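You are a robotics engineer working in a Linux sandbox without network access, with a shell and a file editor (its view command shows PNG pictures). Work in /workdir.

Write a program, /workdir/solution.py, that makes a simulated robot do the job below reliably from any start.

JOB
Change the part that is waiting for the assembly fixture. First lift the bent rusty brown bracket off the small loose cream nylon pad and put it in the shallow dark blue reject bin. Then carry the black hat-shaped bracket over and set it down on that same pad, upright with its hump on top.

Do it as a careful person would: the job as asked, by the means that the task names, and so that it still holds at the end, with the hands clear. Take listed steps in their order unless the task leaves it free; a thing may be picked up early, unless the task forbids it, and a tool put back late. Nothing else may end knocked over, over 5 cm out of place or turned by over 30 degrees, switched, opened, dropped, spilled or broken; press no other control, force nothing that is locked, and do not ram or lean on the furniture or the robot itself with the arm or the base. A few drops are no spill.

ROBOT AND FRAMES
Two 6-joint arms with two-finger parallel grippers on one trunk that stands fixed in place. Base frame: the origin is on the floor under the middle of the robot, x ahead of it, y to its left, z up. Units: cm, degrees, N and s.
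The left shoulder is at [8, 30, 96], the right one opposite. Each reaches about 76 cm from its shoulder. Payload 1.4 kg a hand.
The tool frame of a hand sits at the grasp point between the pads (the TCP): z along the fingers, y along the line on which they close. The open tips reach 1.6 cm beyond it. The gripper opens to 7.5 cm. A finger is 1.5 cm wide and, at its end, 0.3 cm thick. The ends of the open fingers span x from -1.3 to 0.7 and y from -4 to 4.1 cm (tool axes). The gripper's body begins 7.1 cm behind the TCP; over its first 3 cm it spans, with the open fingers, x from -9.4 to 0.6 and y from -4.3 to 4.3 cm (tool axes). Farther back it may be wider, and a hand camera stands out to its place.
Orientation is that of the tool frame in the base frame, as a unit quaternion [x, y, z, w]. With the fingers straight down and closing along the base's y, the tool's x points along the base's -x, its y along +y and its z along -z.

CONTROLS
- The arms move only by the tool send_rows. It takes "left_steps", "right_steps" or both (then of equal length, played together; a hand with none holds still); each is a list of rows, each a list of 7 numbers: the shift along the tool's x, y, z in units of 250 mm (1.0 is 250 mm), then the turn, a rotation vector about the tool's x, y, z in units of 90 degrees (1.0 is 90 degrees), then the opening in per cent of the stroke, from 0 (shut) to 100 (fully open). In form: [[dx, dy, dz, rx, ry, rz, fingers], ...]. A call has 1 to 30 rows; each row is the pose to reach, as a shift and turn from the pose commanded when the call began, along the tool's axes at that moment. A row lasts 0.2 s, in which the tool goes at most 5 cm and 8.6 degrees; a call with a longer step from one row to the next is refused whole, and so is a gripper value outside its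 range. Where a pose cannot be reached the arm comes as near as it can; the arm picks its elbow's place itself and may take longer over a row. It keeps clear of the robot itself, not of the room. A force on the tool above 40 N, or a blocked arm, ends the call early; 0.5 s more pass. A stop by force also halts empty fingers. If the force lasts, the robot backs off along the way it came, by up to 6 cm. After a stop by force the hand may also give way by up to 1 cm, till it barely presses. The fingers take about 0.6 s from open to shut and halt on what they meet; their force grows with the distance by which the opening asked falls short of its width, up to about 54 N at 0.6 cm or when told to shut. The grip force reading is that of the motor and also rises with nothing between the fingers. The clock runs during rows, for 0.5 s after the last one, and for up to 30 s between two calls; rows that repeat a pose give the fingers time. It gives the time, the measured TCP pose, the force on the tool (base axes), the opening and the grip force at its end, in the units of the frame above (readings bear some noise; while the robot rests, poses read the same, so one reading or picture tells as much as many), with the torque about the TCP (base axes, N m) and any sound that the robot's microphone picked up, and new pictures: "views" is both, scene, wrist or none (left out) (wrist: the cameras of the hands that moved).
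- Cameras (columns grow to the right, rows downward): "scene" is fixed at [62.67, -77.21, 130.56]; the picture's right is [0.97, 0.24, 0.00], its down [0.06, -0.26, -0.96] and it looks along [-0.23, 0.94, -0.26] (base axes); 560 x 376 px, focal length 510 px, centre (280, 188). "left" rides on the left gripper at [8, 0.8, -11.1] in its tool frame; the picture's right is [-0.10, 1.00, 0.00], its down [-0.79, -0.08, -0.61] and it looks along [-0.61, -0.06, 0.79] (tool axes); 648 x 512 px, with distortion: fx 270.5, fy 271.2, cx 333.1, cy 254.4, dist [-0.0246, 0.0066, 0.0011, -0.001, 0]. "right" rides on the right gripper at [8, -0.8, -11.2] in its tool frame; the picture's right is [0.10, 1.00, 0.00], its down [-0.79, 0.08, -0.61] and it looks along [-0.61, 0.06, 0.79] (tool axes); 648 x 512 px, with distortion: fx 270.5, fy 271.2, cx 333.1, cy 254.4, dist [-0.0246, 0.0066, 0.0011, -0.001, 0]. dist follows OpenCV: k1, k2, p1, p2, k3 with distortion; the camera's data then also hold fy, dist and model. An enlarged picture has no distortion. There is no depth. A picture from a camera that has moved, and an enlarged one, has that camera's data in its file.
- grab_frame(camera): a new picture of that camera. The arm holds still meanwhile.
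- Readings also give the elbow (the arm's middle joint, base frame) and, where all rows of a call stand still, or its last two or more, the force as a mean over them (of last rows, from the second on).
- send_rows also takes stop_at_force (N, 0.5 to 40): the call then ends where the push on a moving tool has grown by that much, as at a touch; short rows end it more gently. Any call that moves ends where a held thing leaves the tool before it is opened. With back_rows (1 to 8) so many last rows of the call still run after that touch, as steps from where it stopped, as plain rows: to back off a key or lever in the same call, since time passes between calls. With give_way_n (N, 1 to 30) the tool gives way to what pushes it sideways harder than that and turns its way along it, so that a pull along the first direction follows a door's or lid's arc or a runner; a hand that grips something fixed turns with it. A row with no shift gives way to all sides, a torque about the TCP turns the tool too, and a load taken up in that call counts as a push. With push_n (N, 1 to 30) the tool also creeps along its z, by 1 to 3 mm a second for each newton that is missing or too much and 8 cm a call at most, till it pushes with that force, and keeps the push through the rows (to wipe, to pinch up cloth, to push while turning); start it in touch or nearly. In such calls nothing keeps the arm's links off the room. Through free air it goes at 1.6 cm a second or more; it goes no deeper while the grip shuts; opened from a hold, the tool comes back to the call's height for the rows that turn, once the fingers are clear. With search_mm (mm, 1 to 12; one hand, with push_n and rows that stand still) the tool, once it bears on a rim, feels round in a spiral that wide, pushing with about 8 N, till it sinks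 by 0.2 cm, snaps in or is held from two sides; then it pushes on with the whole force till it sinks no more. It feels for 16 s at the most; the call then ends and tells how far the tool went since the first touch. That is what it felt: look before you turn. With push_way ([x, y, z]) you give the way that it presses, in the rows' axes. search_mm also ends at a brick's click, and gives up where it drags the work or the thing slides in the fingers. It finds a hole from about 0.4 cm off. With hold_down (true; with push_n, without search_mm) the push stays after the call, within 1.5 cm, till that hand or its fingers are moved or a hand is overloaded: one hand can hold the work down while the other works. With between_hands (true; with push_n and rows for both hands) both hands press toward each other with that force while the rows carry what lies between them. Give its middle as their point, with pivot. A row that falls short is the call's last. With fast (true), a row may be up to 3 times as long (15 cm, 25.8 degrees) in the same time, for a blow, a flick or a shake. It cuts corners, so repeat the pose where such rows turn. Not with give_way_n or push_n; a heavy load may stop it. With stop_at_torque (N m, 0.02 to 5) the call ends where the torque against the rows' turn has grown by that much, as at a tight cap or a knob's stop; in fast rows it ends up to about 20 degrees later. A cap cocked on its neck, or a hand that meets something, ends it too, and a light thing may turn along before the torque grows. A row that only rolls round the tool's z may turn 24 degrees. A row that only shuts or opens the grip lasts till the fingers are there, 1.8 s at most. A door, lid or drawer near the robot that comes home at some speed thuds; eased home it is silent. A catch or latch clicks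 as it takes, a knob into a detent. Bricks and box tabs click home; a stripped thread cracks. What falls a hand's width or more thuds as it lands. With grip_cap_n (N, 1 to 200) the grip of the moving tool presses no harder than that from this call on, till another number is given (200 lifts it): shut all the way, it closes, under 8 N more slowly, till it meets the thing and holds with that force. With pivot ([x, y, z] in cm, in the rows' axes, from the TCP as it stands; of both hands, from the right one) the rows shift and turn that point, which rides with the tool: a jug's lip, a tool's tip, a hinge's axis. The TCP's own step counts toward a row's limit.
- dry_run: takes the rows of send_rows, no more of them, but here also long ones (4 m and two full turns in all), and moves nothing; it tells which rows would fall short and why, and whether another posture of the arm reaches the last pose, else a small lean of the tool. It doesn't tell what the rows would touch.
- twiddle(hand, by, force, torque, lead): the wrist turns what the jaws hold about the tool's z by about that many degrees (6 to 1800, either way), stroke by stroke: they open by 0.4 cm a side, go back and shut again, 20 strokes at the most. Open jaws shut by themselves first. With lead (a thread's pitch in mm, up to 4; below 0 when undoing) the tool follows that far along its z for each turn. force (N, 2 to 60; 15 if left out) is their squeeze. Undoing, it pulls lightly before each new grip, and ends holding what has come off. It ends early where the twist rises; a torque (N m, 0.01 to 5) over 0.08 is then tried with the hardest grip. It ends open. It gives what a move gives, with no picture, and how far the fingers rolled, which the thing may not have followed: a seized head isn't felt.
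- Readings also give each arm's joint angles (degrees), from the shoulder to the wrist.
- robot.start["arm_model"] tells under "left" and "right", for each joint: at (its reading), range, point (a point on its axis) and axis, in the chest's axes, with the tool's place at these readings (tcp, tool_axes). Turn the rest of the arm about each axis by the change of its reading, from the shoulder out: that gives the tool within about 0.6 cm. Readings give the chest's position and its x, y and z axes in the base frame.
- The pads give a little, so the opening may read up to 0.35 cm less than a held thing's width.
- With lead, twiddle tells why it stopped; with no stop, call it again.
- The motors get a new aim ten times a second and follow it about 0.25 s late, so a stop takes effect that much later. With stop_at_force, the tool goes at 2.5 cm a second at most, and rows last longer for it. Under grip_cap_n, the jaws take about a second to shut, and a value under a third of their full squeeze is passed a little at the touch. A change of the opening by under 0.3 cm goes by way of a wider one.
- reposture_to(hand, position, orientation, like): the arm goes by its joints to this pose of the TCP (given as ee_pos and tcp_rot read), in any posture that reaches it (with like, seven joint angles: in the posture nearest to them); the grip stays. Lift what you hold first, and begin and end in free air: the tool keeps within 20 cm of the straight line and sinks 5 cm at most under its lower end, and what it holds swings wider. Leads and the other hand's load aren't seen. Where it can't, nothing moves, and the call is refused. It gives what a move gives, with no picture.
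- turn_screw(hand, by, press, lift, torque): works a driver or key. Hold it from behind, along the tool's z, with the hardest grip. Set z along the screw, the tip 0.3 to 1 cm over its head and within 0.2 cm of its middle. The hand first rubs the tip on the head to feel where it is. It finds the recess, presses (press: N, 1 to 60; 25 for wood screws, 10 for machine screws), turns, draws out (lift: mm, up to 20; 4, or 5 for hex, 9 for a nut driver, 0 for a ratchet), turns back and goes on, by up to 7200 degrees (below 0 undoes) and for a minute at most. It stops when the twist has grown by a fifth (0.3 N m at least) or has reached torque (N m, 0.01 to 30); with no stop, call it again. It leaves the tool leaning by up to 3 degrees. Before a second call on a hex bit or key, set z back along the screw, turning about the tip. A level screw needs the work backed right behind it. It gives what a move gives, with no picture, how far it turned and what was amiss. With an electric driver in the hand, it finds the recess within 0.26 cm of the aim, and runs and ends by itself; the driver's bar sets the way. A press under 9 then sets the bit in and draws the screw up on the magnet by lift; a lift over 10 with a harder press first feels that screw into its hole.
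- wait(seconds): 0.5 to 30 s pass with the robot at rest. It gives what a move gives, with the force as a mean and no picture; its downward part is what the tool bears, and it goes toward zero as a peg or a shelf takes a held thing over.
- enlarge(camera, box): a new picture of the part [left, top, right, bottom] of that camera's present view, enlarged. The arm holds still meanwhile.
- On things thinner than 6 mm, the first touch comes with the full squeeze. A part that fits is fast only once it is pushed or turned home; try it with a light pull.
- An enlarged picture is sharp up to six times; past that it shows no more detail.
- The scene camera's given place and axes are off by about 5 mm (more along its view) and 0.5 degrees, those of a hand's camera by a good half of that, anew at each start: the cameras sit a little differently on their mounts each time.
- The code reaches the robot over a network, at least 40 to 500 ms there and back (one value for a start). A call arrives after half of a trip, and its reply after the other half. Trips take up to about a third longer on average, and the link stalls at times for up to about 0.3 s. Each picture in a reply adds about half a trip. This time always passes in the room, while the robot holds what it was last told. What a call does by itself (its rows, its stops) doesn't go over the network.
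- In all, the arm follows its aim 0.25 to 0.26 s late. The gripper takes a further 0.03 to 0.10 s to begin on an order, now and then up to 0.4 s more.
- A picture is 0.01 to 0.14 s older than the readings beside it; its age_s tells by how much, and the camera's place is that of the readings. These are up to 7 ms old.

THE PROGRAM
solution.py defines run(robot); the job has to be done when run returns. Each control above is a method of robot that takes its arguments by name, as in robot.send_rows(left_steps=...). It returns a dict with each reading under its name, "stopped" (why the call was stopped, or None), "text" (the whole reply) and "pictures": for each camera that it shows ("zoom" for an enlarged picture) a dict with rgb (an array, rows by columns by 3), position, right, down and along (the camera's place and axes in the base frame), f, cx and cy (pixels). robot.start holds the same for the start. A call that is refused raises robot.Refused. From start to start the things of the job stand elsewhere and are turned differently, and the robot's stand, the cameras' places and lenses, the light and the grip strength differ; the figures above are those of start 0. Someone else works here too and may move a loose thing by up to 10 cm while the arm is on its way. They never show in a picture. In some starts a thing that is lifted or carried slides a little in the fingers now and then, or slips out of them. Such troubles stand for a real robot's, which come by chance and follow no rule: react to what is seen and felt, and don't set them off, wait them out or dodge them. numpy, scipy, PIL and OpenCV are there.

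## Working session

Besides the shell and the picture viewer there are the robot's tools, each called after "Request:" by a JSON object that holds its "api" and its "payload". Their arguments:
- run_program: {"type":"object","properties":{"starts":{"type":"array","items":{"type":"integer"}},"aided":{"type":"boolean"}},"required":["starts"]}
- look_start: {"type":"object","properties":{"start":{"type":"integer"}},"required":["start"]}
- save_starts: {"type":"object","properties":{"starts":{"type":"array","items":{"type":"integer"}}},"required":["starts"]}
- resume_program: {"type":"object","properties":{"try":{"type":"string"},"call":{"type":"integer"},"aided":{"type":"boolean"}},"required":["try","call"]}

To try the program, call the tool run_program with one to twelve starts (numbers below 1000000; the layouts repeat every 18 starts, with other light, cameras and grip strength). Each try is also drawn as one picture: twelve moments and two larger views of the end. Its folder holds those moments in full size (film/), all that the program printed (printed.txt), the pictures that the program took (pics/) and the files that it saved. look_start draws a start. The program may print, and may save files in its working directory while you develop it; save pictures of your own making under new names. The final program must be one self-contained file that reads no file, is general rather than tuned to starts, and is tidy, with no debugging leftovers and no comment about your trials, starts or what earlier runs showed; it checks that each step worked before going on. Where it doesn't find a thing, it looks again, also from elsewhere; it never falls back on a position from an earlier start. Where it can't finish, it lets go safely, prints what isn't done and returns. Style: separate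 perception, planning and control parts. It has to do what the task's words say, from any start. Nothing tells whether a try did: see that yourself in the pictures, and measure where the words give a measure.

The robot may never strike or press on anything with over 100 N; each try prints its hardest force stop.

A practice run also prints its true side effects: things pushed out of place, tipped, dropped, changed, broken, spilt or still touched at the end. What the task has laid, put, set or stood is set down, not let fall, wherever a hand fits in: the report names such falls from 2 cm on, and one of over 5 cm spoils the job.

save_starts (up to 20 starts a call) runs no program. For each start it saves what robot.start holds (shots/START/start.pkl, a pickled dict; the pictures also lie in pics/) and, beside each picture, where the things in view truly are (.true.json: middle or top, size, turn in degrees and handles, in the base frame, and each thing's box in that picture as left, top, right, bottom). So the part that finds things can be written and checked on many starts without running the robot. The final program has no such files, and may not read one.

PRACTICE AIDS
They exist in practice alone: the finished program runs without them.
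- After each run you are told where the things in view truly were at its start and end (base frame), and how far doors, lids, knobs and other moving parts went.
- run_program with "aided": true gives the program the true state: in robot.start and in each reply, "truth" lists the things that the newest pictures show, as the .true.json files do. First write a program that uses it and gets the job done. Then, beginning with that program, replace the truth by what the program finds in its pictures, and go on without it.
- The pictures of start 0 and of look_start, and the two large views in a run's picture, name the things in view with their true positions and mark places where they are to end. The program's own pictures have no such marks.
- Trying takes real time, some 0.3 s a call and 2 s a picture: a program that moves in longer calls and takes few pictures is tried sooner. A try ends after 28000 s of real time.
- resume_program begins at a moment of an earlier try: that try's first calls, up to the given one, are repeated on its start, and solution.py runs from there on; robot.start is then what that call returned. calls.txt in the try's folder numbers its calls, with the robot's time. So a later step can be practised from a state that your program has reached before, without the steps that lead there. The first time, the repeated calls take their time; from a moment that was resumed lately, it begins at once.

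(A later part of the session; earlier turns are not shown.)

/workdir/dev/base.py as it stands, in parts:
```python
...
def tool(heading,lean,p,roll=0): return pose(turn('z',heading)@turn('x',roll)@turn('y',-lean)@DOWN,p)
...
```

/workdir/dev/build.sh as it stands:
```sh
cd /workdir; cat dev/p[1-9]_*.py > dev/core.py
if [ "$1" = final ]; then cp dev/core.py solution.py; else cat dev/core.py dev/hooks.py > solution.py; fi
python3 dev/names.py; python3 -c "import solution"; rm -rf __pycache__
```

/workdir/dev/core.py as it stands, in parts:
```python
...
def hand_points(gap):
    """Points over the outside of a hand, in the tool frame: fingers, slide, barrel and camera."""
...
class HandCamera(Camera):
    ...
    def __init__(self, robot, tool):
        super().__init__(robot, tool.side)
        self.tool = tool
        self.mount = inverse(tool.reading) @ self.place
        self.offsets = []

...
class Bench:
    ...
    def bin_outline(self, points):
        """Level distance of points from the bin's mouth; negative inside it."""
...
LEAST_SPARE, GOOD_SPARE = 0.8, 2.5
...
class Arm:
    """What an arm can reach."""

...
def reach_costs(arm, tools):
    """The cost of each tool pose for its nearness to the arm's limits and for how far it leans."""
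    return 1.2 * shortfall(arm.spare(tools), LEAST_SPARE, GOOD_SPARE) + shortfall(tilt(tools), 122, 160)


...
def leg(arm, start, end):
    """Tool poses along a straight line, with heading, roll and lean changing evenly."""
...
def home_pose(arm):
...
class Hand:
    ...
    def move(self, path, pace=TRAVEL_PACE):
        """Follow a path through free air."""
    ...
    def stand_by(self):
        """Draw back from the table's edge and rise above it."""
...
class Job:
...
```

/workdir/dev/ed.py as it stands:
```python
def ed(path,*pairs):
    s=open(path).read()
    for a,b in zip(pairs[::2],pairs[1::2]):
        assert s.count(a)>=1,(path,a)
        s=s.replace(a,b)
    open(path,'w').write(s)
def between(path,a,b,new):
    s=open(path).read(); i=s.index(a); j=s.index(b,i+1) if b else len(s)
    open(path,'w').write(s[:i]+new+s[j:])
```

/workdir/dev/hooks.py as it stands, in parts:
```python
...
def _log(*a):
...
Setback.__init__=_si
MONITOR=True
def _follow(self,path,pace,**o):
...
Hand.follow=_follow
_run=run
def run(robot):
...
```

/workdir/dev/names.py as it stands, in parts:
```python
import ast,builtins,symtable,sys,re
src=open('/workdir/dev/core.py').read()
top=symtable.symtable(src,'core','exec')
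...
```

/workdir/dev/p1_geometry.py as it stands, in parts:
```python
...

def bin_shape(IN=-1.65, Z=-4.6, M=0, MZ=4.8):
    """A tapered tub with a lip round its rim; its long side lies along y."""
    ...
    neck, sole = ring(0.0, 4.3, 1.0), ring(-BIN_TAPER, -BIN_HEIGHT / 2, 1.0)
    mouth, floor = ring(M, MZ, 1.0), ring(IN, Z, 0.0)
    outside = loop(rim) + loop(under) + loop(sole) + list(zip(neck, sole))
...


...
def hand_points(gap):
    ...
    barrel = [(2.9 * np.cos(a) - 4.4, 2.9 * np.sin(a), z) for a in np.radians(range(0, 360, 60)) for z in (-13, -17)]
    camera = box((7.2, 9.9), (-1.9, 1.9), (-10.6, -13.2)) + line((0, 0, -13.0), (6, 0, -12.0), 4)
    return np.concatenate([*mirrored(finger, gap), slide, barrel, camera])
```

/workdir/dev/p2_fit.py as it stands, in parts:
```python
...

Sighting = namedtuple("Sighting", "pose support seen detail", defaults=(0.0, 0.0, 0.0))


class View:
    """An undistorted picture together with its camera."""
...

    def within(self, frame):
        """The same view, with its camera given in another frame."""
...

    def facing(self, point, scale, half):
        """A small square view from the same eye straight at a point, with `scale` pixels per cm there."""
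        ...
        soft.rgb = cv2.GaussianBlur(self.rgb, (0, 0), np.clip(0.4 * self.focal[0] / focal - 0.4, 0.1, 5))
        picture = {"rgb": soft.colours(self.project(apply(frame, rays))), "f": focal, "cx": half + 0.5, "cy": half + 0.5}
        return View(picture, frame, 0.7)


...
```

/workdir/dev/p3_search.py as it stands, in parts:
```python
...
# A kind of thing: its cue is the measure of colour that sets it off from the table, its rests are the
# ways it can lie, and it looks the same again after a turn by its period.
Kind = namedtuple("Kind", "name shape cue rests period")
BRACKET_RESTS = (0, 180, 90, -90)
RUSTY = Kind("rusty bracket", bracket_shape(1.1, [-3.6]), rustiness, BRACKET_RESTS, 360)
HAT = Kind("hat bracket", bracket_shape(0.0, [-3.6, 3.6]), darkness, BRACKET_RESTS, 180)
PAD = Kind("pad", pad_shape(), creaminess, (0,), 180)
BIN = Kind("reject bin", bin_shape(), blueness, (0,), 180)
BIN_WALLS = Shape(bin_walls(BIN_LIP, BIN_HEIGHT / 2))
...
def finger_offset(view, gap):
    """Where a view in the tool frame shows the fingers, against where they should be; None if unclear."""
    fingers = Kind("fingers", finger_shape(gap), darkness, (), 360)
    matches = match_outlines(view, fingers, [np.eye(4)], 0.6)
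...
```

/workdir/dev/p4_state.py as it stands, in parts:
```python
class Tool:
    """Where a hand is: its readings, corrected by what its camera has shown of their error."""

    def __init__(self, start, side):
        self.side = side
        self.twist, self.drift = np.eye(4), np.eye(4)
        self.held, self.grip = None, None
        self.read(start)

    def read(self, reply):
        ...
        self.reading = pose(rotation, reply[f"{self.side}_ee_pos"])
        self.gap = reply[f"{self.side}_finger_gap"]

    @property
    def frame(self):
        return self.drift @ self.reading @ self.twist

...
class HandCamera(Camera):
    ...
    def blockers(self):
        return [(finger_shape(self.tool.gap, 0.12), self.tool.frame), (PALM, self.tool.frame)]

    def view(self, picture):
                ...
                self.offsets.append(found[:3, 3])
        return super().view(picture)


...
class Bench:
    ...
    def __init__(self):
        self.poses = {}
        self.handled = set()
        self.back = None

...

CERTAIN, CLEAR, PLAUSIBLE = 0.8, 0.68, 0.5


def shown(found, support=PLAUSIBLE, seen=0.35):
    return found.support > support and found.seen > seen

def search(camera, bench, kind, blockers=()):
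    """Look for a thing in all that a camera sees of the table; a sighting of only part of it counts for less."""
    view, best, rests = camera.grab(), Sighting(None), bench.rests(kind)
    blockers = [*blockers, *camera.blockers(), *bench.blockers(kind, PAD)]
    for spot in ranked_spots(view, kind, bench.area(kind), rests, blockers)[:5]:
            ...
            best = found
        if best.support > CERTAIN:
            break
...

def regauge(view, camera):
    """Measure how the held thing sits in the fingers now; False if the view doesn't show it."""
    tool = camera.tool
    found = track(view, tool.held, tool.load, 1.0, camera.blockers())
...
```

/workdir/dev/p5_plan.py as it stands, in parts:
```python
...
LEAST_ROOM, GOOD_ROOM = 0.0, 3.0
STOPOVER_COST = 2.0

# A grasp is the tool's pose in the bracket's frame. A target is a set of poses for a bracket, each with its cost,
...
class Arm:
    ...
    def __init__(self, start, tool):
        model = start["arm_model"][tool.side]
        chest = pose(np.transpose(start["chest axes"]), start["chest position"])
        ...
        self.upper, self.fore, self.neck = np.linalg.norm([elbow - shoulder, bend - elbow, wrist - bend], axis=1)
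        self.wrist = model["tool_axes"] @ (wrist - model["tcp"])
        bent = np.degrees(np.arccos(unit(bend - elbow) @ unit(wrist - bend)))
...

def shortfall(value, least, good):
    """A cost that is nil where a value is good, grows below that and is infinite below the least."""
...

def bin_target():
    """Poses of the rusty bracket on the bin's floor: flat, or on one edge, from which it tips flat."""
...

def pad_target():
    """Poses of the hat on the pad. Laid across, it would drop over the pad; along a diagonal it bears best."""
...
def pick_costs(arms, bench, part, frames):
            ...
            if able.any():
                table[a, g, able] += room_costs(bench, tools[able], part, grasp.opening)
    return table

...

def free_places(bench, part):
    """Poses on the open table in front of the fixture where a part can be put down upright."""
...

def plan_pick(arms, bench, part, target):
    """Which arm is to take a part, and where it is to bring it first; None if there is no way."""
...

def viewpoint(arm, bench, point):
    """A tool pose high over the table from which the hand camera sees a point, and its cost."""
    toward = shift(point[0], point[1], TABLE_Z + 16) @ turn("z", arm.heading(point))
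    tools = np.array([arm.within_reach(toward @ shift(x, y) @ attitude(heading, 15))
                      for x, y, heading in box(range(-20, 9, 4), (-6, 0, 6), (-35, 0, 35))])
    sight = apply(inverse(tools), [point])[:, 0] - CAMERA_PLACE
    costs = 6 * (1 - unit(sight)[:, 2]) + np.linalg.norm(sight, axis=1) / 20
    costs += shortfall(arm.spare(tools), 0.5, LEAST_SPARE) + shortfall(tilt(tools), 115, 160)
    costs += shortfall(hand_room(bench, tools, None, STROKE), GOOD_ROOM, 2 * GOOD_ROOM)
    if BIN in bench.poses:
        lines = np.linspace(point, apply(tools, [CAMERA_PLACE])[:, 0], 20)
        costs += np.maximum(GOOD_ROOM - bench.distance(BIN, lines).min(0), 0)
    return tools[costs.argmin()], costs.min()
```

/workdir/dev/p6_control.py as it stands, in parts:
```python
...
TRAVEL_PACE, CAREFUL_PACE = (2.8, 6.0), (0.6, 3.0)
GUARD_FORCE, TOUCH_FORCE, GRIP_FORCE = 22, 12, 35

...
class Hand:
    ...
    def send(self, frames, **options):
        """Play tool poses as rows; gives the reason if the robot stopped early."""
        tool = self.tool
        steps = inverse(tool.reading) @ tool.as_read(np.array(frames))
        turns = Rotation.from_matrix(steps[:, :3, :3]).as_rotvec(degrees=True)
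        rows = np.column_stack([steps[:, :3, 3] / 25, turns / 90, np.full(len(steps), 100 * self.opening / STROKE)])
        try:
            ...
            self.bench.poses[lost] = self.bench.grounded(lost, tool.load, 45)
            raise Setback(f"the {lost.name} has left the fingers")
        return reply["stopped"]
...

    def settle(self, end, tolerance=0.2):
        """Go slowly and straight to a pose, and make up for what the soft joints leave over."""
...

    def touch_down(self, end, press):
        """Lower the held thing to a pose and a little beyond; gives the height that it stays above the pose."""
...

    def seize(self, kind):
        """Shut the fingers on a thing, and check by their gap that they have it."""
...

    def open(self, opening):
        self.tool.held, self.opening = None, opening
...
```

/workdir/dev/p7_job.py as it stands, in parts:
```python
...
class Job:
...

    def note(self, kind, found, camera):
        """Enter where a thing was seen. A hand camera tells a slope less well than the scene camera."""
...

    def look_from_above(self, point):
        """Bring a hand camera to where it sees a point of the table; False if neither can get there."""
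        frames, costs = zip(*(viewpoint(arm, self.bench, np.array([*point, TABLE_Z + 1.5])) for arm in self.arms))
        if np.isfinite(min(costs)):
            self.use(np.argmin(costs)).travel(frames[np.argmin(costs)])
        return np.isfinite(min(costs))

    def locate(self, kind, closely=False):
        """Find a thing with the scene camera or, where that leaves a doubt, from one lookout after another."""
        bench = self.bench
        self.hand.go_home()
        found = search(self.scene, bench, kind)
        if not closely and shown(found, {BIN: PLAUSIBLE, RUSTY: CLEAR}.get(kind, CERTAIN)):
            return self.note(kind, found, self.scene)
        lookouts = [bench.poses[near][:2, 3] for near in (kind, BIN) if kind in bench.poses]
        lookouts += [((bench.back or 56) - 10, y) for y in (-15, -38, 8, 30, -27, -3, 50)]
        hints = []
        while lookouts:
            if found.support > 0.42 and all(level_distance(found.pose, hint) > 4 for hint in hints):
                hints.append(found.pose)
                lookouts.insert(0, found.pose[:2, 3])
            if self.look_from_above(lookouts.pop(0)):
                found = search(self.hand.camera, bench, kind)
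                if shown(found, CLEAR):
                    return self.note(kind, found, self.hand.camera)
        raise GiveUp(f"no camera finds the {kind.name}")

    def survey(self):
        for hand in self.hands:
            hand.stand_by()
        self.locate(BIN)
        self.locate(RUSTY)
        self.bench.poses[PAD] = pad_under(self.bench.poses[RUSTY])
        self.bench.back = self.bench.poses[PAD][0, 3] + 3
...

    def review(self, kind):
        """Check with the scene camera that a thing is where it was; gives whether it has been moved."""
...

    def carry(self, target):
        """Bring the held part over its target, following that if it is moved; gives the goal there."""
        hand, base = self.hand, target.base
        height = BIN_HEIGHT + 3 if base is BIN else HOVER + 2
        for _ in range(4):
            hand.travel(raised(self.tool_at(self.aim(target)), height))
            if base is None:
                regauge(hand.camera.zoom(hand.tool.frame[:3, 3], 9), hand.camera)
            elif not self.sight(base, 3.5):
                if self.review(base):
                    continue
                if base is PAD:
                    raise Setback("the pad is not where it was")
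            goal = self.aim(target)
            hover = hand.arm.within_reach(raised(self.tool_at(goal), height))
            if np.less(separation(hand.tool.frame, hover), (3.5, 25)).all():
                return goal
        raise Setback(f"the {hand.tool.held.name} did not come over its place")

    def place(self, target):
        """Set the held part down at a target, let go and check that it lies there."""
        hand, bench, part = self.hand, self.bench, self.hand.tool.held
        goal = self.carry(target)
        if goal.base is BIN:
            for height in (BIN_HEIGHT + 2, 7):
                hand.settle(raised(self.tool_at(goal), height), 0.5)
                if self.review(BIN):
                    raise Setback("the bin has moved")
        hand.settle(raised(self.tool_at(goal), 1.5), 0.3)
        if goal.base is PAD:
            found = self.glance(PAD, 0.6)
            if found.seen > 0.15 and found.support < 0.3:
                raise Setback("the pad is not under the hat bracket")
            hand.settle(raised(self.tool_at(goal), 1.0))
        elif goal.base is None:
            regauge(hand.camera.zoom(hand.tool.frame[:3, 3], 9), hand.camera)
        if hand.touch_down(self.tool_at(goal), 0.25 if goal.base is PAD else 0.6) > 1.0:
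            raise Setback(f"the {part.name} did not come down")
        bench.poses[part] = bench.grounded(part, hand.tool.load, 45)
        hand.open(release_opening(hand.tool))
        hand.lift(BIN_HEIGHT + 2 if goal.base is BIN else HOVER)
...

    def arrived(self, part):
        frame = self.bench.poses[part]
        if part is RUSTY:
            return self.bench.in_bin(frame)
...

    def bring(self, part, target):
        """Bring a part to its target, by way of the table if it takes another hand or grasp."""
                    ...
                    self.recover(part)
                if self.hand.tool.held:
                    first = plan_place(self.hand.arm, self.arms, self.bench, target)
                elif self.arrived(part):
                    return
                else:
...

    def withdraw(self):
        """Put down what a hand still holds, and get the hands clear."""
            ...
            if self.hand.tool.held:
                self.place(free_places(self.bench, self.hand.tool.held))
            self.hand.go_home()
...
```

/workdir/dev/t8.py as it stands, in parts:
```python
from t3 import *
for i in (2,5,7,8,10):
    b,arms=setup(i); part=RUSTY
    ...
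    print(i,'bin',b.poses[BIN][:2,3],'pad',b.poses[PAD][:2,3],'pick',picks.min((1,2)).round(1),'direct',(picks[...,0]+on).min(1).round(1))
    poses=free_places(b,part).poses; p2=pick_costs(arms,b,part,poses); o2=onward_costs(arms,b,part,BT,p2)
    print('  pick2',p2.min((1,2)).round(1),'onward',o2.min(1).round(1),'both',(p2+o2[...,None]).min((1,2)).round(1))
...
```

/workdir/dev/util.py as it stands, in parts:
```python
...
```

```bash
cd /workdir; python3 - <<'E'
import sys,pickle; sys.path.insert(0,'dev')
import numpy as np
m=pickle.load(open('shots/0/start.pkl','rb'))['arm_model']
for s in ('left','right'): print(np.array(m[s]['tool_axes'])@m[s]['axis'][6])
from ed import *
ed('dev/p1_geometry.py','IN=-1.65, Z=-4.6, M=0, MZ=4.8','','ring(M, MZ, 1.0), ring(IN, Z, 0.0)','ring(-0.2, 4.75, 1.0), ring(-1.4, -4.4, 0.0)',
'line((0, 0, -13.0), (6, 0, -12.0), 4)','box((1.5, 3, 4.5, 6), (-1.2, 1.2), [-11.4])')
ed('dev/p2_fit.py','''        picture = {"rgb": soft.colours(self.project(apply(frame, rays))), "f": focal, "cx": half + 0.5, "cy": half + 0.5}
        return View(picture, frame, 0.7)''','''        rgb = soft.colours(self.project(apply(frame, rays)))
        return View({"rgb": rgb, "f": focal, "cx": half + 0.5, "cy": half + 0.5}, frame, 0.7)''')
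ed('dev/p4_state.py','''    """Where a hand is: its readings, corrected by what its camera has shown of their error."""''',
'''    """Where a hand is: its readings, corrected by what its camera has shown of their error.

    The error is a drift in position and a twist that stays with the arm while the wrist rolls.
    """''','''        self.held, self.grip = None, None
''','''        self.held, self.grip, self.roll = None, None, 0.0
''','''        self.gap = reply[f"{self.side}_finger_gap"]
''','''        self.gap = reply[f"{self.side}_finger_gap"]
        roll = reply[f"{self.side}_joint angles"][-1]
        self.twist = turn("z", self.roll - roll) @ self.twist @ turn("z", roll - self.roll)
        self.roll = roll
''','''        return [(finger_shape(self.tool.gap, 0.12), self.tool.frame), (PALM, self.tool.frame)]
''','''        tool = self.tool
        hand = [(finger_shape(tool.gap, 0.12), tool.frame), (PALM, tool.frame)]
        return hand + [(tool.held.shape, tool.load)] if tool.held else hand
''','''        return super().view(picture)
''','''        if self.tool.held:
            self.regauge(View(picture, inverse(self.tool.frame) @ self.frame))
        return super().view(picture)

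    def regauge(self, view):
        """Measure, by a view in the tool frame, how the held thing has slid and swivelled between the pads."""
        kind, before = self.tool.held, inverse(self.tool.grip)
        fingers, down = [(finger_shape(self.tool.gap, 0.12), np.eye(4))], -self.tool.frame[2, :3]

        def fit(start, spread, slack):
            return fit_edges(view, kind.shape, start, spread, kind.cue, fingers, slack)

        free, between_pads = (1, 1, 1, 5, 5, 5), (1, 0.01, 1, 0.1, 10, 0.1)
        found = fit(before, free, 0.15)
        if not shown(found, CERTAIN):
            slid = best_of(fit(displaced(before, np.append(drop * down, (0, angle, 0))), between_pads, 0.3)
                           for drop, angle in product((0, 0.5, 1.0), range(-24, 25, 8)))
            found = fit(slid.pose, free, 0.15)
            found = found if shown(found, CERTAIN) else slid
        if shown(found):
            self.tool.grip = inverse(found.pose)
''','''        self.handled = set()
''','''        self.handled, self.fallen = set(), set()
''','def search(camera, bench, kind, blockers=()):','def search(camera, bench, kind):','blockers = [*blockers, *camera.blockers(), *bench.blockers(kind, PAD)]','blockers = camera.blockers() + bench.blockers(kind, PAD)')
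s=open('dev/p4_state.py').read()
a=s.index('CERTAIN, CLEAR'); b=s.index('def search(')
blk=s[a:b]; s=s[:a]+s[b:]; s=s[:s.index('\n\ndef regauge(')]
open('dev/p4_state.py','w').write(s)
ed('dev/p2_fit.py','defaults=(0.0, 0.0, 0.0))\n\n\n','defaults=(0.0, 0.0, 0.0))\n'+blk.replace('seen=0.35','seen=0.3'))

# planning
between('dev/p5_plan.py','def bin_target','def pad_target','''def let_down(kind, spots, costs, height):
    """Poses, with costs, of a bracket on a level surface at given spots: flat, or on an edge from which it tips flat."""
    slopes = [(turn("x", angle), (angle / 30) ** 2) for angle in range(-36, 37, 12)]
    slopes += [(turn("y", angle), abs(angle) / 15) for angle in (-19, -10, 10)]
    poses = np.concatenate([spots @ resting(kind, slope, height) for slope, _ in slopes])
    return poses, np.concatenate([costs + cost for _, cost in slopes])


def bin_target():
    """Poses of the rusty bracket on the bin's floor, any way up."""
    empty, floor = Bench(), TABLE_Z + BIN_FLOOR
    empty.poses[BIN] = shift(z=TABLE_Z + BIN_HEIGHT / 2)
    spots = np.array([shift(x, y) @ turn("z", yaw) for x, y, yaw in
                      box(np.linspace(-5, 5, 11), np.linspace(-10.5, 10.5, 8), range(0, 360, 18))])
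    upright, costs = let_down(RUSTY, spots, np.zeros(len(spots)), floor)
    poses = np.concatenate([upright, *(spots @ resting(RUSTY, turn("x", rest), floor) for rest in RUSTY.rests[1:])])
    costs = np.append(costs, np.full(len(poses) - len(costs), 2.0))
    costs += 5 * shortfall(part_room(empty, poses, RUSTY), 1.5, GOOD_ROOM + 0.5)
    able = np.isfinite(costs)
    return Target(BIN, inverse(empty.poses[BIN]) @ poses[able], costs[able])


''')
between('dev/p5_plan.py','def free_places','def plan_pick','''def free_spots(bench, part):
    """Spots on the open table in front of the fixture where a part fits, and their costs; the edge is dearer."""
    xs, ys = bench.back - np.array([17.5, 14, 10]), bench.poses[PAD][1, 3] + np.arange(-24, 25, 2)
    spots = np.array([shift(x, y) @ turn("z", yaw) for x, y, yaw in box(xs, ys, range(0, 360, 15))])
    spots = spots[part_room(bench, spots @ resting(part, np.eye(4)), part) > 2.5]
    return spots, 0.4 * (spots[:, 0, 3] < xs[1])


def table_target(bench, part):
    return Target(None, *let_down(part, *free_spots(bench, part), TABLE_Z))


def stopover(arms, bench, part, target):
    """Poses on the table, each with the cost of taking the part up again there and bringing it to a target."""
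    spots, costs = free_spots(bench, part)
    picks = pick_costs(arms, bench, part, spots @ resting(part, np.eye(4)))
    onward = (picks + onward_costs(arms, bench, part, target, picks)[..., None]).min((0, 1))
    return Target(None, *let_down(part, spots, STOPOVER_COST + costs + onward, TABLE_Z))


''')
between('dev/p5_plan.py','def viewpoint',None,'''def viewpoint(arm, bench, point):
    """A tool pose high over the table from which the hand camera sees a point clear of the fingers, and its cost."""
    toward = shift(point[0], point[1], TABLE_Z + 15) @ turn("z", arm.heading(point))
    tools = np.array([arm.within_reach(toward @ shift(x, y) @ attitude(heading, 12))
                      for x, y, heading in box(range(-28, 5, 4), (-7, 0, 7), (-30, 0, 30))])
    sight = apply(inverse(tools), [point])[:, 0] - CAMERA_PLACE
    costs = 40 * (1 - unit(sight) @ CLEAREST_SIGHT) + np.linalg.norm(sight, axis=1) / 20
    costs += shortfall(arm.spare(tools), 0.5, LEAST_SPARE) + shortfall(tilt(tools), 115, 160)
    costs += shortfall(hand_room(bench, tools, None, STROKE), GOOD_ROOM - 1, GOOD_ROOM + 1)
    costs += level_distance(tools, arm.tool.frame) / 60
    if BIN in bench.poses:
        costs += np.maximum(GOOD_ROOM - view_room(bench, tools, point), 0)
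    return tools[costs.argmin()], costs.min()
''')
ed('dev/p5_plan.py','STOPOVER_COST = 2.0\n','STOPOVER_COST, BLIND_COST = 2.0, 3.0\nCLEAREST_SIGHT = unit(np.array([-0.25, 0.0, 1.0]))\n',
'def shortfall(','''def view_room(bench, tools, points):
    """By how much the line from the hand camera to a point clears the bin's walls."""
    return bench.distance(BIN, np.linspace(points, apply(tools, [CAMERA_PLACE])[..., 0, :], 20)).min(0)


def shortfall(''','''                table[a, g, able] += room_costs(bench, tools[able], part, grasp.opening)
''','''                blind = view_room(bench, tools[able], frames[able, :3, 3]) < 0.5
                table[a, g, able] += room_costs(bench, tools[able], part, grasp.opening) + BLIND_COST * blind
''')

# control
between('dev/p6_control.py','    def settle','    def touch_down','''    def settle(self, end, tolerance=0.25):
        """Go slowly and straight to a pose, and make up for what the soft joints leave over."""
        end, stops = self.arm.within_reach(end), 0
        for share in (1.0, 0.8, 0.7, 0.7):
            start = self.tool.frame
            if np.less(separation(start, end), (tolerance, 2)).all():
                return
            stopped = self.glide(displaced(start, share * offset(start, end)), GUARD_FORCE)
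            stuck = separation(self.tool.frame, end)[0] > max(separation(start, end)[0] - 0.2, 1.0)
            stops += bool(stopped) + 2 * stuck
            if stops > 1:
                raise Setback(f"the {self.tool.side} hand has met something")

''')
between('dev/p6_control.py','    def seize','    def open','''    def seize(self, kind, grip):
        """Shut the fingers on a thing, which centres it between them, and check by their gap that they have it."""
        opening, self.opening = self.opening, 0.0
        self.bench.handled.add(kind)
        self.send([self.tool.frame] * 5)
        if not BRACKET_WIDTH - 0.6 < self.tool.gap < opening - 0.3:
            self.open(opening)
            raise Setback(f"the fingers did not close on the {kind.name}")
        miss = offset(inverse(grip), inverse(self.tool.frame) @ self.bench.poses.pop(kind))
        self.tool.held, self.tool.grip = kind, inverse(displaced(inverse(grip), miss * (1, 0, 1, 0, 1, 0)))

    def let_go(self):
        """Open the fingers on a thing that has been set down."""
        kind = self.tool.held
        self.bench.poses[kind] = self.bench.grounded(kind, self.tool.load, 45)
        self.bench.fallen.discard(kind)
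        self.open(release_opening(self.tool))

''')
ed('dev/p6_control.py','GUARD_FORCE, TOUCH_FORCE, GRIP_FORCE = 22, 12, 35','GUARD_FORCE, TOUCH_FORCE = 22, 12',
'''            raise Setback(f"the {lost.name} has left''','''            self.bench.fallen.add(lost)
            raise Setback(f"the {lost.name} has left''')

# job
between('dev/p7_job.py','    def look_from_above','    def survey','''    def look_from_above(self, point):
        """Bring a hand camera to where it sees a point of the table; False if none can get there."""
        hands = [self.hand] if self.hand.tool.held else self.hands
        frames, costs = zip(*(viewpoint(hand.arm, self.bench, np.array([*point, TABLE_Z + 1.5])) for hand in hands))
        best = np.argmin(costs)
        if np.isfinite(costs[best]):
            self.use(hands[best]).travel(frames[best])
        return np.isfinite(costs[best])

    def locate(self, kind):
        """Find a thing, from one lookout after another; None stands for the scene camera.

        A doubtful sighting tells where to look next. A thing that was lost has to show in a hand camera.
        """
        bench, lost, hints = self.bench, kind in self.bench.poses, []
        lookouts = [bench.poses[kind][:2, 3], None, bench.poses[BIN][:2, 3]] if lost else [None]
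        lookouts += [((bench.back or 56) - 10, y) for y in (-15, -38, 8, 30, -27, -3, 50)]
        while lookouts:
            point = lookouts.pop(0)
            if point is None and not self.hand.tool.held:
                self.hand.go_home()
            if point is not None and not self.look_from_above(point):
                continue
            camera = self.scene if point is None else self.hand.camera
            found = search(camera, bench, kind)
            if found.support > kind.proof and not (lost and camera is self.scene):
                return self.note(kind, found, camera)
            if found.support > kind.proof - 0.25 and all(level_distance(found.pose, hint) > 4 for hint in hints):
                hints.append(found.pose)
                lookouts.insert(0 if point is None else 1, found.pose[:2, 3])
        raise GiveUp(f"no camera finds the {kind.name}")

''')
between('dev/p7_job.py','    def use','    def note','''    def use(self, hand):
        """Give the work to one hand; the other keeps out of its way."""
        if hand is not self.hand:
            self.hand.go_home()
        self.hand = hand
        return hand

''')
between('dev/p7_job.py','    def review','    def aim','''    def bin_has_moved(self):
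        """Check with the scene camera whether the bin has left its place, and if so note the new one."""
        known = self.bench.poses[BIN]
        view = self.scene.zoom(known[:3, 3], 1.8 * BIN.shape.radius)
        found = track(view, BIN, known, 1.5, sway=1)
        if not shown(found, CLEAR):
            elsewhere = identify(view, BIN, known[:3, 3], BIN.rests)
            found = elsewhere if shown(elsewhere, found.support + 0.05) else found
        moved = shown(found, 0.45) and level_distance(found.pose, known) > 2
        if moved:
            self.note(BIN, found, self.scene)
        return moved

    def glance(self, kind, reach):
        """Look with the hand camera where a thing should be."""
        camera, known = self.hand.camera, self.bench.poses[kind]
        view = camera.grab() if kind is BIN else camera.zoom((known[:3, 3] + self.hand.tool.frame[:3, 3]) / 2, 10)
        return track(view, kind, known, reach, camera.blockers() + self.bench.blockers(kind))

    def sight(self, kind, reach):
        """Bring the hand and a thing near it into agreement; False if its camera doesn't show the thing."""
        found = self.glance(kind, reach)
        frame = self.hand.tool.align(found.pose, self.bench.poses[kind]) if shown(found, CLEAR) else None
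        if frame is not None:
            self.bench.poses[kind] = frame
        return frame is not None

    def pick(self, part, target):
        """Take a part up, looking at it anew at each stage of the way down."""
        hand, bench = self.hand, self.bench

        def look(reach):
            if not self.sight(part, reach) and view_room(bench, hand.tool.frame, bench.poses[part][:3, 3]) > 0.5:
                raise Setback(f"the {part.name} is not where it was")

        def choose():
            grasp = choose_grasp(hand.arm, bench, part, target)
            if grasp is None:
                raise Setback(f"the {hand.tool.side} hand has no grasp on the {part.name}")
            hand.opening = grasp.opening
            return grasp.frame

        def above(height):
            return hand.arm.within_reach(backed_off(bench.poses[part] @ grip, height))

        def approach():
            if bench.in_bin(bench.poses[part]):
                hand.travel(raised(above(HOVER), BIN_HEIGHT - 2))
                self.sight(BIN, 3.5)
                hand.settle(above(HOVER), 0.5)
            else:
                hand.travel(above(HOVER))
            look(4.0)

        grip = choose()
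        approach()
        grip = choose()
        if np.greater(separation(hand.tool.frame, above(HOVER)), (2.5, 20)).any():
            approach()
        hand.settle(above(HOVER - 1), 1.5)
        hand.settle(above(2.4), 0.5)
        look(2.0)
        hand.settle(above(2.4), 0.35)
        for _ in range(3):
            hand.settle(above(0), 0.2)
            look(1.5)
            along, across, up = np.abs(grasp_error(hand.tool.frame, above(0)))
            if along < 0.7 and across < 0.4 and up < 0.3:
                hand.seize(part, grip)
                hand.lift(HOVER)
                hand.check_hold()
                return
            if max(along, across, up) > 1.2:
                break
        raise Setback(f"the fingers did not get round the {part.name}")

''')
between('dev/p7_job.py','    def carry','    def arrived','''    def carry(self, target):
        """Bring the held part over its target, following that if it is moved; gives the goal there."""
        hand, base = self.hand, target.base
        height = BIN_HEIGHT + 3 if base is BIN else HOVER
        for _ in range(4):
            hand.travel(raised(self.tool_at(self.aim(target)), height))
            if base is None:
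                hand.check_hold()
            elif not self.sight(base, 3.5):
                if base is PAD:
                    raise Setback("the pad is not where it was")
                if self.bin_has_moved():
                    continue
            goal = self.aim(target)
            hover = hand.arm.within_reach(raised(self.tool_at(goal), height))
            if np.less(separation(hand.tool.frame, hover), (3.5, 25)).all():
                hand.settle(hover, 1.0)
                return goal
        raise Setback(f"the {hand.tool.held.name} did not come over its place")

    def place(self, target):
        """Set the held part down at a target, let go and check that it lies there."""
        hand, bench, part = self.hand, self.bench, self.hand.tool.held
        goal = self.carry(target)
        if goal.base is BIN:
            hand.settle(raised(self.tool_at(goal), 7), 0.7)
            if self.bin_has_moved():
                raise Setback("the bin has moved")
        hand.settle(raised(self.tool_at(goal), 2.0), 0.5)
        if goal.base is PAD:
            found = self.glance(PAD, 0.6)
            if found.seen > 0.15 and found.support < 0.3:
                raise Setback("the pad is not under the hat bracket")
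            hand.settle(raised(self.tool_at(goal), 1.2), 0.3)
        elif view_room(bench, hand.tool.frame, hand.tool.load[:3, 3]) > 1.5:
            hand.check_hold()
        if hand.touch_down(self.tool_at(goal), 0.25 if goal.base is PAD else 0.6) > 1.0:
            raise Setback(f"the {part.name} did not come down")
        hand.let_go()
        hand.lift(BIN_HEIGHT + 2 if goal.base is BIN else HOVER)
        found = self.glance(part, 2.5)
        if not shown(found, CLEAR) and self.look_from_above(bench.poses[part][:2, 3]):
            found = self.glance(part, 3.5)
        if not shown(found, CLEAR):
            raise Setback(f"the {part.name} does not show where it was set down")
        self.note(part, found, self.hand.camera)

    def recover(self, part):
        """After a setback: get the hand clear and see anew where things are."""
        hand = self.hand
        hand.lift(max(TABLE_Z + 14 - hand.tool.frame[2, 3], 0))
        self.bin_has_moved()
        if hand.tool.held is HAT:
            self.locate(PAD)
        elif hand.tool.held:
            hand.check_hold()
        else:
            hand.open(OPENING)
            self.locate(part)

''')
between('dev/p7_job.py','    def bring','    def withdraw','''    def advance(self, part, target):
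        """Bring a part to its target or, if that takes another hand or grasp, to a stopover; False if there's no way."""
        if self.hand.tool.held:
            self.place(plan_place(self.hand.arm, self.arms, self.bench, target))
            return True
        plan = plan_pick(self.arms, self.bench, part, target)
        if plan:
            index, first = plan
            self.use(self.hands[index])
            self.pick(part, first)
            self.place(first)
        return bool(plan)

    def bring(self, part, target):
        """Go on until a part has been set down at its target. One that has fallen is taken up again."""
        unsure = False
        for _ in range(self.ATTEMPTS):
            try:
                if unsure:
                    self.recover(part)
                if self.arrived(part) and part not in self.bench.fallen:
                    return
                advanced = self.advance(part, target)
                if unsure and not advanced:
                    break
                unsure = not advanced
            except Setback as setback:
                print(f"Looking again: {setback}.")
                unsure = True
        if not self.arrived(part):
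            raise GiveUp(f"the hands cannot get the {part.name} to its place")
        if part in self.bench.fallen:
            print(f"The {part.name} fell into its place and could not be taken up to be set down.")

''')
ed('dev/p7_job.py','''        frame = self.bench.poses[part]
        if part is RUSTY:''','''        if self.hand.tool.held:
            return False
        frame = self.bench.poses[part]
        if part is RUSTY:''','free_places(self.bench','table_target(self.bench')
ed('dev/p6_control.py','    def let_go','''    def check_hold(self):
        """Take a close picture of the held thing, from which the camera measures how it sits."""
        self.camera.zoom(self.tool.frame[:3, 3], 9)

    def let_go''')
ed('dev/p3_search.py','''# ways it can lie, and it looks the same again after a turn by its period.
Kind = namedtuple("Kind", "name shape cue rests period")''','''# ways it can lie, it looks the same again after a turn by its period, and its proof is the support
# that a sighting needs to tell it from the things round it.
Kind = namedtuple("Kind", "name shape cue rests period proof", defaults=((0,), 180, CLEAR))''',
'darkness, BRACKET_RESTS, 180)','darkness, BRACKET_RESTS, proof=CERTAIN)','creaminess, (0,), 180)','creaminess, proof=CERTAIN)','blueness, (0,), 180)','blueness, proof=PLAUSIBLE)',
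'darkness, (), 360)','darkness)')
ed('dev/p4_state.py','if best.support > CERTAIN:','if best.support > min(kind.proof + 0.15, CERTAIN):')
between('dev/hooks.py','MONITOR=True','_run=run','''_rg=HandCamera.regauge
def _r(self,view):
    t=self.tool; g=t.grip; _rg(self,view); d=offset(inverse(g),inverse(t.grip))
    f=fit_edges(view,t.held.shape,inverse(t.grip),(1e-3,)*6,t.held.cue,[(finger_shape(t.gap,.12),np.eye(4))],.05)
    _log('SLIDE' if np.linalg.norm(d[:3])>.3 or np.linalg.norm(d[3:])>5 or g is t.grip else '   hold',d[:3].round(2),d[3:].round(),f's{f.support:.2f} gap',t.gap,'tip',apply(t.grip,[(0.6,0,1.6)])[0].round(2))
    with open('fits.pkl','ab') as fh: pickle.dump(dict(n=_n[0],p=_p[0],name='hold',kind=t.held.name,frame=view.frame,guess=inverse(g),pose=inverse(t.grip),support=f.support,seen=f.seen,args=[t.gap,t.frame],blockers=[(finger_shape(t.gap,.12).solids,np.eye(4))]),fh)
HandCamera.regauge=_r
''')
s=open('dev/p2_fit.py').read(); a=s.index('    def within'); b=s.index('    def facing'); open('dev/p2_fit.py','w').write(s[:a]+s[b:])
E
sh dev/build.sh; OMP_NUM_THREADS=1 python3 dev/t3.py 2 3 5 7 8 10 13 17 | grep -v "hat " | cut -c1-150
```

```text
[ 8.40000e-06  3.63000e-05 -1.00005e+00]
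[-1.46400000e-05 -3.56400000e-05  1.00004747e+00]
long 927 121 """Poses, with costs, of a bracket on a level surf
long 1467 121 """Bring a part to its target or, if that takes an
10468 122
2
   rus r 6.4 [ 62. -13.  93.] h-0 r-11 l44 sp3.2 rm2.5 -> bin [52. 19. 93.] h61 r0 l56 sp1.3 rm0.9/3.0 tilt12 c7.4 top108 l71 legs3 t2.6/0.2
3
   rus r 6.4 [ 67. -17.  93.] h-0 r-11 l48 sp1.9 rm2.7 -> None [ 53. -15.  93.] h-45 r0 l36 sp3.8 rm3.3/2.6 tilt12 c7.0 top98 l51 legs3 t1.8/0.0
   rus l 6.4 [ 53. -15.  93.] h-45 r0 l48 sp1.3 rm2.3 -> bin [58. 18. 94.] h-9 r-0 l24 sp1.0 rm2.5/3.6 tilt24 c2.3 top107 l62 legs3 t2.2/0.2
5
   rus r 7.5 [53. -8. 93.] h0 r8 l28 sp6.0 rm2.6 -> bin [45. 11. 93.] h7 r9 l28 sp1.1 rm1.3/3.7 tilt10 c4.8 top106 l43 legs3 t3.3/0.2
7
   rus r 7.5 [ 57. -11.  93.] h0 r8 l40 sp7.5 rm1.7 -> None [46. -8. 93.] h-15 r0 l40 sp7.5 rm4.6/3.8 tilt19 c4.6 top106 l42 legs3 t3.0/0.1
   rus l 6.4 [46. -8. 93.] h-15 r0 l32 sp2.3 rm3.2 -> bin [46. 16. 94.] h48 r0 l20 sp5.0 rm2.5/3.6 tilt12 c0.9 top107 l44 legs3 t0.5/0.1
8
   rus l 7.5 [57. -1. 93.] h-0 r8 l48 sp1.8 rm0.9 -> bin [50. 16. 94.] h-91 r0 l48 sp3.6 rm3.3/3.5 tilt19 c2.3 top107 l59 legs3 t1.7/0.1
10
   rus l 7.5 [53.  8. 93.] h0 r8 l28 sp3.0 rm2.6 -> bin [45. 27. 93.] h-97 r9 l28 sp1.7 rm2.6/3.5 tilt10 c1.7 top108 l42 legs3 t0.7/0.3
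13
   rus r 6.4 [62. -7. 93.] h-0 r-11 l48 sp2.5 rm1.4 -> None [51.  2. 93.] h-0 r-0 l36 sp2.4 rm3.1/2.6 tilt12 c3.0 top98 l50 legs3 t2.0/0.0
   rus l 6.4 [52.  2. 93.] h-0 r0 l28 sp2.2 rm3.1 -> bin [54. 26. 93.] h-56 r0 l28 sp5.1 rm3.2/3.9 tilt0 c0.5 top108 l43 legs3 t0.3/0.2
17
   rus r 6.4 [ 67. -16.  93.] h-0 r-11 l48 sp1.8 rm2.7 -> None [ 53. -11.  93.] h75 r0 l36 sp4.2 rm5.9/6.5 tilt12 c5.2 top98 l51 legs3 t1.6/0.0
   rus l 6.4 [ 53. -11.  92.] h-15 r0 l44 sp0.9 rm2.8 -> bin [58. 12. 93.] h-74 r0 l44 sp2.0 rm3.2/4.4 tilt0 c1.0 top108 l59 legs3 t0.4/0.2
```

```bash
cd /workdir; python3 - <<'E'
import sys; sys.path.insert(0,'dev')
from ed import *
ed('dev/p4_state.py','''        self.side = side
''','''        model = start["arm_model"][side]
        self.side, self.roll_sense = side, np.sign(np.dot(model["axis"][-1], model["tool_axes"][2]))
''','roll = reply[f','roll = self.roll_sense * reply[f')
ed('dev/p5_plan.py','Poses, with costs, of a bracket on a level surface at given spots: flat, or on an edge from which it tips flat.','Poses, with costs, of a bracket at spots of a level surface: flat, or on an edge from which it tips flat.')
ed('dev/p7_job.py',"Bring a part to its target or, if that takes another hand or grasp, to a stopover; False if there's no way.","Bring a part to its target, or to a stopover if that takes another hand or grasp; False if there's no way.")
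E
sh dev/build.sh; sed -i 's/for i in (2,5,7,8,10)/for i in (2,3,5,8)/' dev/t8.py; cat >> dev/t8.py <<'E'
    p=plan_pick(arms,b,part,so)
    if p:
        a=arms[p[0]]; g=choose_grasp(a,b,part,so); a.tool.held=part; a.tool.grip=g.frame; a.tool.gap=4.8; go=choose_goal(a,b,so); T=go.poses@g.frame; print('   ',hl(T),a.spare(T).round(1),hand_room(b,T,part,6.4).round(1),go.costs)
        a.tool.held=None; b.poses[part]=b.grounded(part,go.poses,40); simulate(b,arms,lambda *s: 'hat' in s[0] or print(*s))
E
sed -i 's/poses=free_places(b,part).poses/poses=free_spots(b,part)[0]@resting(part,np.eye(4))/' dev/t8.py; OMP_NUM_THREADS=1 python3 dev/t8.py | cut -c1-150
```

```text
10468 122
2 bin [52.7 15.2] pad [ 63.  -13.5] pick [inf  1.] direct [inf 7.9]
  pick2 [0.1 0. ] onward [0.  4.2] both [0.2 4.6]
  via [inf 8.1]
    [ 52. -36.  93.] h-0 r0 l32 11.1 6.9 7.345906997277405
   rus r 6.4 [ 52. -36.  93.] h-0 r0 l28 sp10.0 rm6.4 -> bin [51.  7. 94.] h79 r-19 l28 sp1.5 rm1.4/4.5 tilt19 c5.0 top107 l47 legs3 t2.9/0.2
3 bin [60.6 13.2] pad [ 68.  -17.1] pick [inf 1.1] direct [inf inf]
  pick2 [1.9 0. ] onward [1.3 9.3] both [ 3.7 10. ]
  via [inf 7.7]
    [ 53. -15.  93.] h-45 r0 l36 3.8 3.3 7.028647104711576
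   rus l 6.4 [ 53. -15.  93.] h-45 r0 l48 sp1.3 rm2.3 -> bin [58. 18. 94.] h-9 r-0 l24 sp1.0 rm2.5/3.6 tilt24 c2.3 top107 l62 legs3 t2.3/0.2
5 bin [47.5 17. ] pad [53.  -7.5] pick [8.  2.2] direct [10.  7.]
  pick2 [0.3 0. ] onward [0.  2.2] both [0.3 2.7]
  via [13.8  8.2]
    [ 45. -29.  93.] h-90 r9 l24 2.2 2.6 6.090310237740334
   rus r 6.4 [ 46. -30.  93.] h90 r0 l24 sp2.4 rm4.3 -> bin [45. 12. 94.] h7 r19 l24 sp1.6 rm2.2/3.7 tilt19 c2.9 top107 l44 legs3 t4.1/0.2
8 bin [49.6 22.6] pad [58.  -0.5] pick [7.5 6.4] direct [ 9.3 21.3]
  pick2 [0. 0.] onward [0.  8.2] both [0.  8.8]
  via [11.6  9.9]
    [48. -5. 93.] h75 r9 l36 5.3 2.6 3.609483356322839
   rus l 6.4 [47. -4. 92.] h-15 r0 l28 sp2.9 rm3.2 -> bin [50. 19. 93.] h-73 r0 l28 sp5.8 rm3.1/4.4 tilt0 c0.5 top108 l42 legs3 t0.6/0.2
```

```bash
cd /workdir; cat dev/core.py > solution.py; cat >> solution.py <<'E'

def run(robot):
    import pickle
    job=Job(robot); out=[]
    for h in job.hands: h.stand_by()
    for h,hd in zip(job.hands,(-80,85)):
        for hd2 in (hd,0):
            T=shift(30,h.arm.foot[1]*.6,112)@attitude(hd2,0)
            h.move(leg(h.arm,h.tool.frame,T)); h.settle(T)
            v=job.scene.zoom(apply(h.tool.frame,[(0,0,-9)])[0],18); out.append((v.rgb,v.frame,v.focal,v.centre,h.tool.frame))
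        h.move(leg(h.arm,h.tool.frame,home_pose(h.arm)))
    pickle.dump(out,open('o.pkl','wb'))
E
```

```text
(no output)
```

Request:
{"api": "run_program", "payload": {"starts": [6]}}

```text
start 6: the program ran to its end; ended at 39 s after 16 calls; force stops 0; side effects: none; picture: runs/014_start6/film.png
truly, at the start (base frame, cm): bent rusty bracket middle [53.0, -6.1, 91.9], turned -90.0 degrees; blue reject bin middle [43.3, 26.5, 95.0], turned -13.0 degrees; black hat bracket middle [41.7, -25.2, 91.1], turned -55.0 degrees; spare nylon rest pad middle [53.0, -6.3, 90.7], turned -90.0 degrees
truly, at the end (base frame, cm): bent rusty bracket middle [53.0, -6.1, 91.9], turned -90.0 degrees; blue reject bin middle [43.3, 26.5, 95.0], turned -13.0 degrees; black hat bracket middle [41.7, -25.2, 91.1], turned -55.0 degrees; spare nylon rest pad middle [53.0, -6.3, 90.7], turned -90.0 degrees
```

```bash
cd /workdir; cat > dev/t11.py <<'E'
from util import *
from core import *
ims=[]
for rgb,fr,fo,ce,T in pickle.load(open(sorted(glob.glob('runs/*_start6/o.pkl'))[-1],'rb')):
    v=View(dict(rgb=rgb,f=fo[0],cx=ce[0]+.5,cy=ce[1]+.5),fr,.1); im=cv2.resize((255*(rgb[:,:,::-1]/255)**.6).astype(np.uint8),None,fx=2,fy=2)
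    for q in v.project(apply(T,hand_points(7.5))): cv2.circle(im,tuple(int(x*2+.5) for x in q),2,(0,255,0),-1)
    ims.append(im[:,200:920])
tile(ims[:3],3,scale=.75)
E
python3 dev/t11.py
```

```text
(no output)
```

View /workdir/dev/t.png

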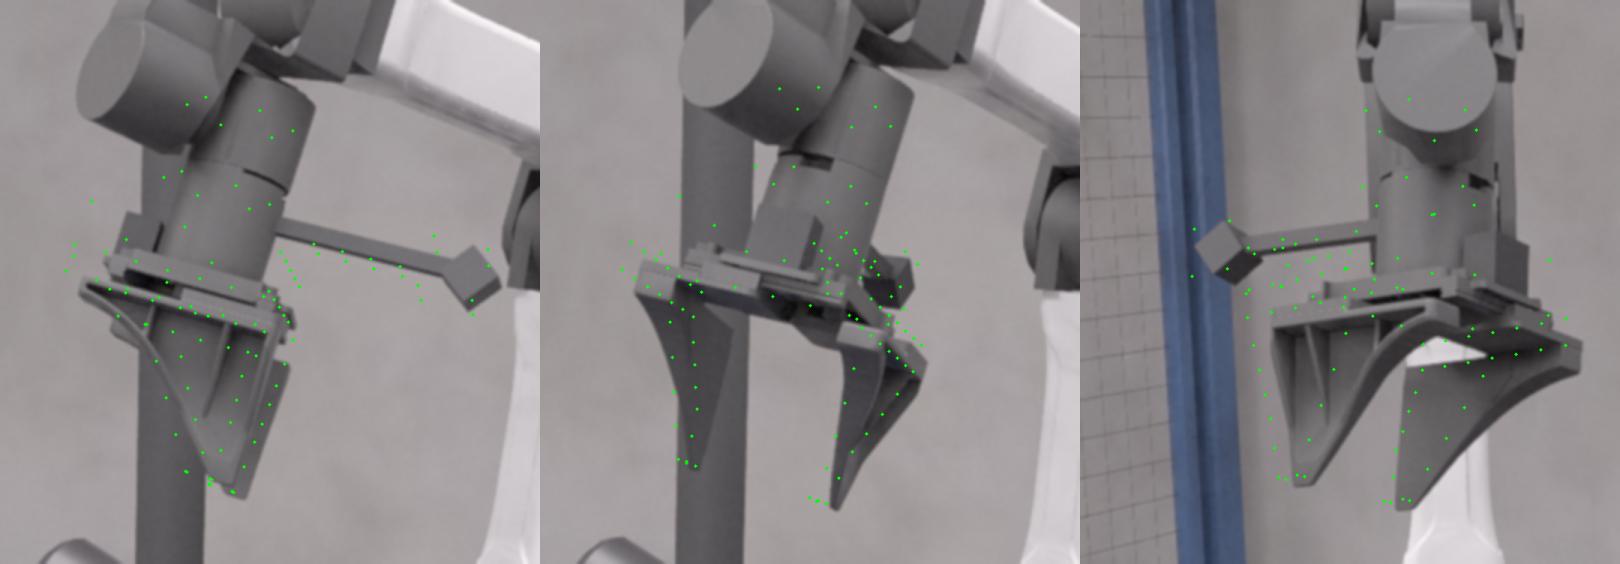

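```bash
cd /workdir; python3 - <<'E'
import sys; sys.path.insert(0,'dev')
from ed import *
ed('dev/p1_geometry.py','(-1.2, 1.2), [-11.4])','(-0.9, 0.9), [-11.6])')
ed('dev/p5_plan.py','''    spots = spots[part_room(bench, spots @ resting(part, np.eye(4)), part) > 2.5]
''','''    spots = spots[bench.bin_outline(spots[:, :3, 3]) > 0]
    spots = spots[part_room(bench, spots @ resting(part, np.eye(4)), part) > 2.5]
''','''    """The cost of each tool pose for its nearness to the arm's limits and for how far it leans."""
    return 1.2 * shortfall(arm.spare(tools), LEAST_SPARE, GOOD_SPARE) + shortfall(tilt(tools), 122, 160)
''','''    """The cost of each tool pose for how far it leans and for its nearness to the arm's limits and to snags."""
    costs = 1.2 * shortfall(arm.spare(tools), LEAST_SPARE, GOOD_SPARE) + shortfall(tilt(tools), 122, 160)
    for snag in arm.snags:
        costs += SNAG_COST * ((level_distance(tools, snag) < 3.5) & (tools[..., :3, 0] @ snag[:3, 0] > 0.96))
    return costs
''','STOPOVER_COST, BLIND_COST = 2.0, 3.0','STOPOVER_COST, BLIND_COST, SNAG_COST = 2.0, 3.0, 2.0',
'''    """What an arm can reach."""''','''    """What an arm can reach, and the tool poses at which it has snagged on something."""''','''        self.tool = tool
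        self.foot''','''        self.tool, self.snags = tool, []
        self.foot''')
ed('dev/p6_control.py','''            if stops > 1:
''','''            if stops > 1:
                self.arm.snags.append(end)
''')
E
sh dev/build.sh; OMP_NUM_THREADS=1 python3 dev/t3.py 2 5 8 | grep -v "hat " | cut -c1-150
python3 - <<'E'
import sys; sys.path.insert(0,'/workdir/dev')
from ed import *
ed('/workdir/dev/core.py','''    slopes += [(turn("y", angle), abs(angle) / 15) for angle in (-19, -10, 10)]''','''    slopes += [(s@turn("y", angle), c+abs(angle) / 15) for angle in (-28,-19, -10, 10,20) for s,c in slopes]''')
E
OMP_NUM_THREADS=1 python3 dev/t3.py 2 5 8 | grep -v "hat " | cut -c1-150; sh dev/build.sh
```

```text
10468 122
2
   rus r 6.4 [ 62. -13.  93.] h-0 r-11 l44 sp3.2 rm2.5 -> None [ 52. -38.  93.] h-0 r0 l32 sp10.9 rm6.9/9.0 tilt12 c6.9 top98 l45 legs3 t2.0/0.0
   rus r 6.4 [ 52. -38.  93.] h-0 r0 l28 sp9.7 rm6.4 -> bin [51.  7. 94.] h79 r-19 l28 sp1.5 rm1.6/4.5 tilt19 c4.5 top107 l47 legs3 t2.4/0.2
5
   rus r 7.5 [53. -8. 93.] h0 r8 l28 sp6.0 rm2.6 -> bin [45. 11. 93.] h7 r9 l28 sp1.1 rm1.5/3.7 tilt10 c4.0 top106 l43 legs3 t2.2/0.1
8
   rus l 7.5 [57. -1. 93.] h-0 r8 l48 sp1.8 rm0.9 -> bin [50. 16. 94.] h-91 r0 l48 sp3.6 rm3.3/3.5 tilt19 c2.3 top107 l59 legs3 t2.0/0.2
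36868 122
2
   rus r 6.4 [ 62. -13.  93.] h-0 r-11 l44 sp3.2 rm2.5 -> bin [51.  7. 95.] h83 r-19 l31 sp2.3 rm1.7/4.5 tilt22 c3.9 top108 l55 legs3 t5.2/0.2
5
   rus r 7.5 [53. -8. 93.] h0 r8 l28 sp6.0 rm2.6 -> bin [45. 11. 93.] h7 r9 l28 sp1.1 rm1.5/3.7 tilt10 c4.0 top106 l43 legs3 t4.8/0.1
8
   rus l 7.5 [57. -1. 93.] h-0 r8 l48 sp1.8 rm0.9 -> bin [49. 16. 93.] h-93 r9 l36 sp3.8 rm2.7/3.5 tilt16 c1.6 top106 l59 legs3 t3.3/0.1
```

```bash
cd /workdir; python3 - <<'E'
import sys; sys.path.insert(0,'dev')
from ed import *
between('dev/p5_plan.py','    slopes = [(turn("x", angle)','    poses = np.concatenate([spots @ resting(kind','''    slopes = [(turn("x", across) @ turn("y", along), (across / 30) ** 2 + abs(along) / 15)
              for across, along in product(range(-36, 37, 12), (-19, -10, 0, 10))]
''')
E
sh dev/build.sh
cat > dev/sum.sh <<'E'
# sum.sh START... : key lines of the last run of each start
for s in "$@"; do d=$(ls -d /workdir/runs/*_start$s | tail -1); echo "== $s"; grep -E "SETBACK|SLID|FAIL|Error|ODD|passed its" $d/log.txt | sed -e 's/stopped in row.*/STOP/' | cut -c1-110; done
E
cat > dev/lg.sh <<'E'
# lg.sh START FROM TO : part of the log
d=$(ls -d /workdir/runs/*_start$1 | tail -1); grep -v "  fingers" $d/log.txt | awk -F'[[ ]' -v a=$2 -v b=$3 '$2>=a && $2<=b' | sed -e 's/stopped in row.*/STOP/' -e 's/  */ /g' -e 's/\[ /[/g' -e 's/ \]/]/g' -e 's/\.\([] ]\)/\1/g' -e 's/ bracket//' | cut -c1-130
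E
```

```text
(no output)
```

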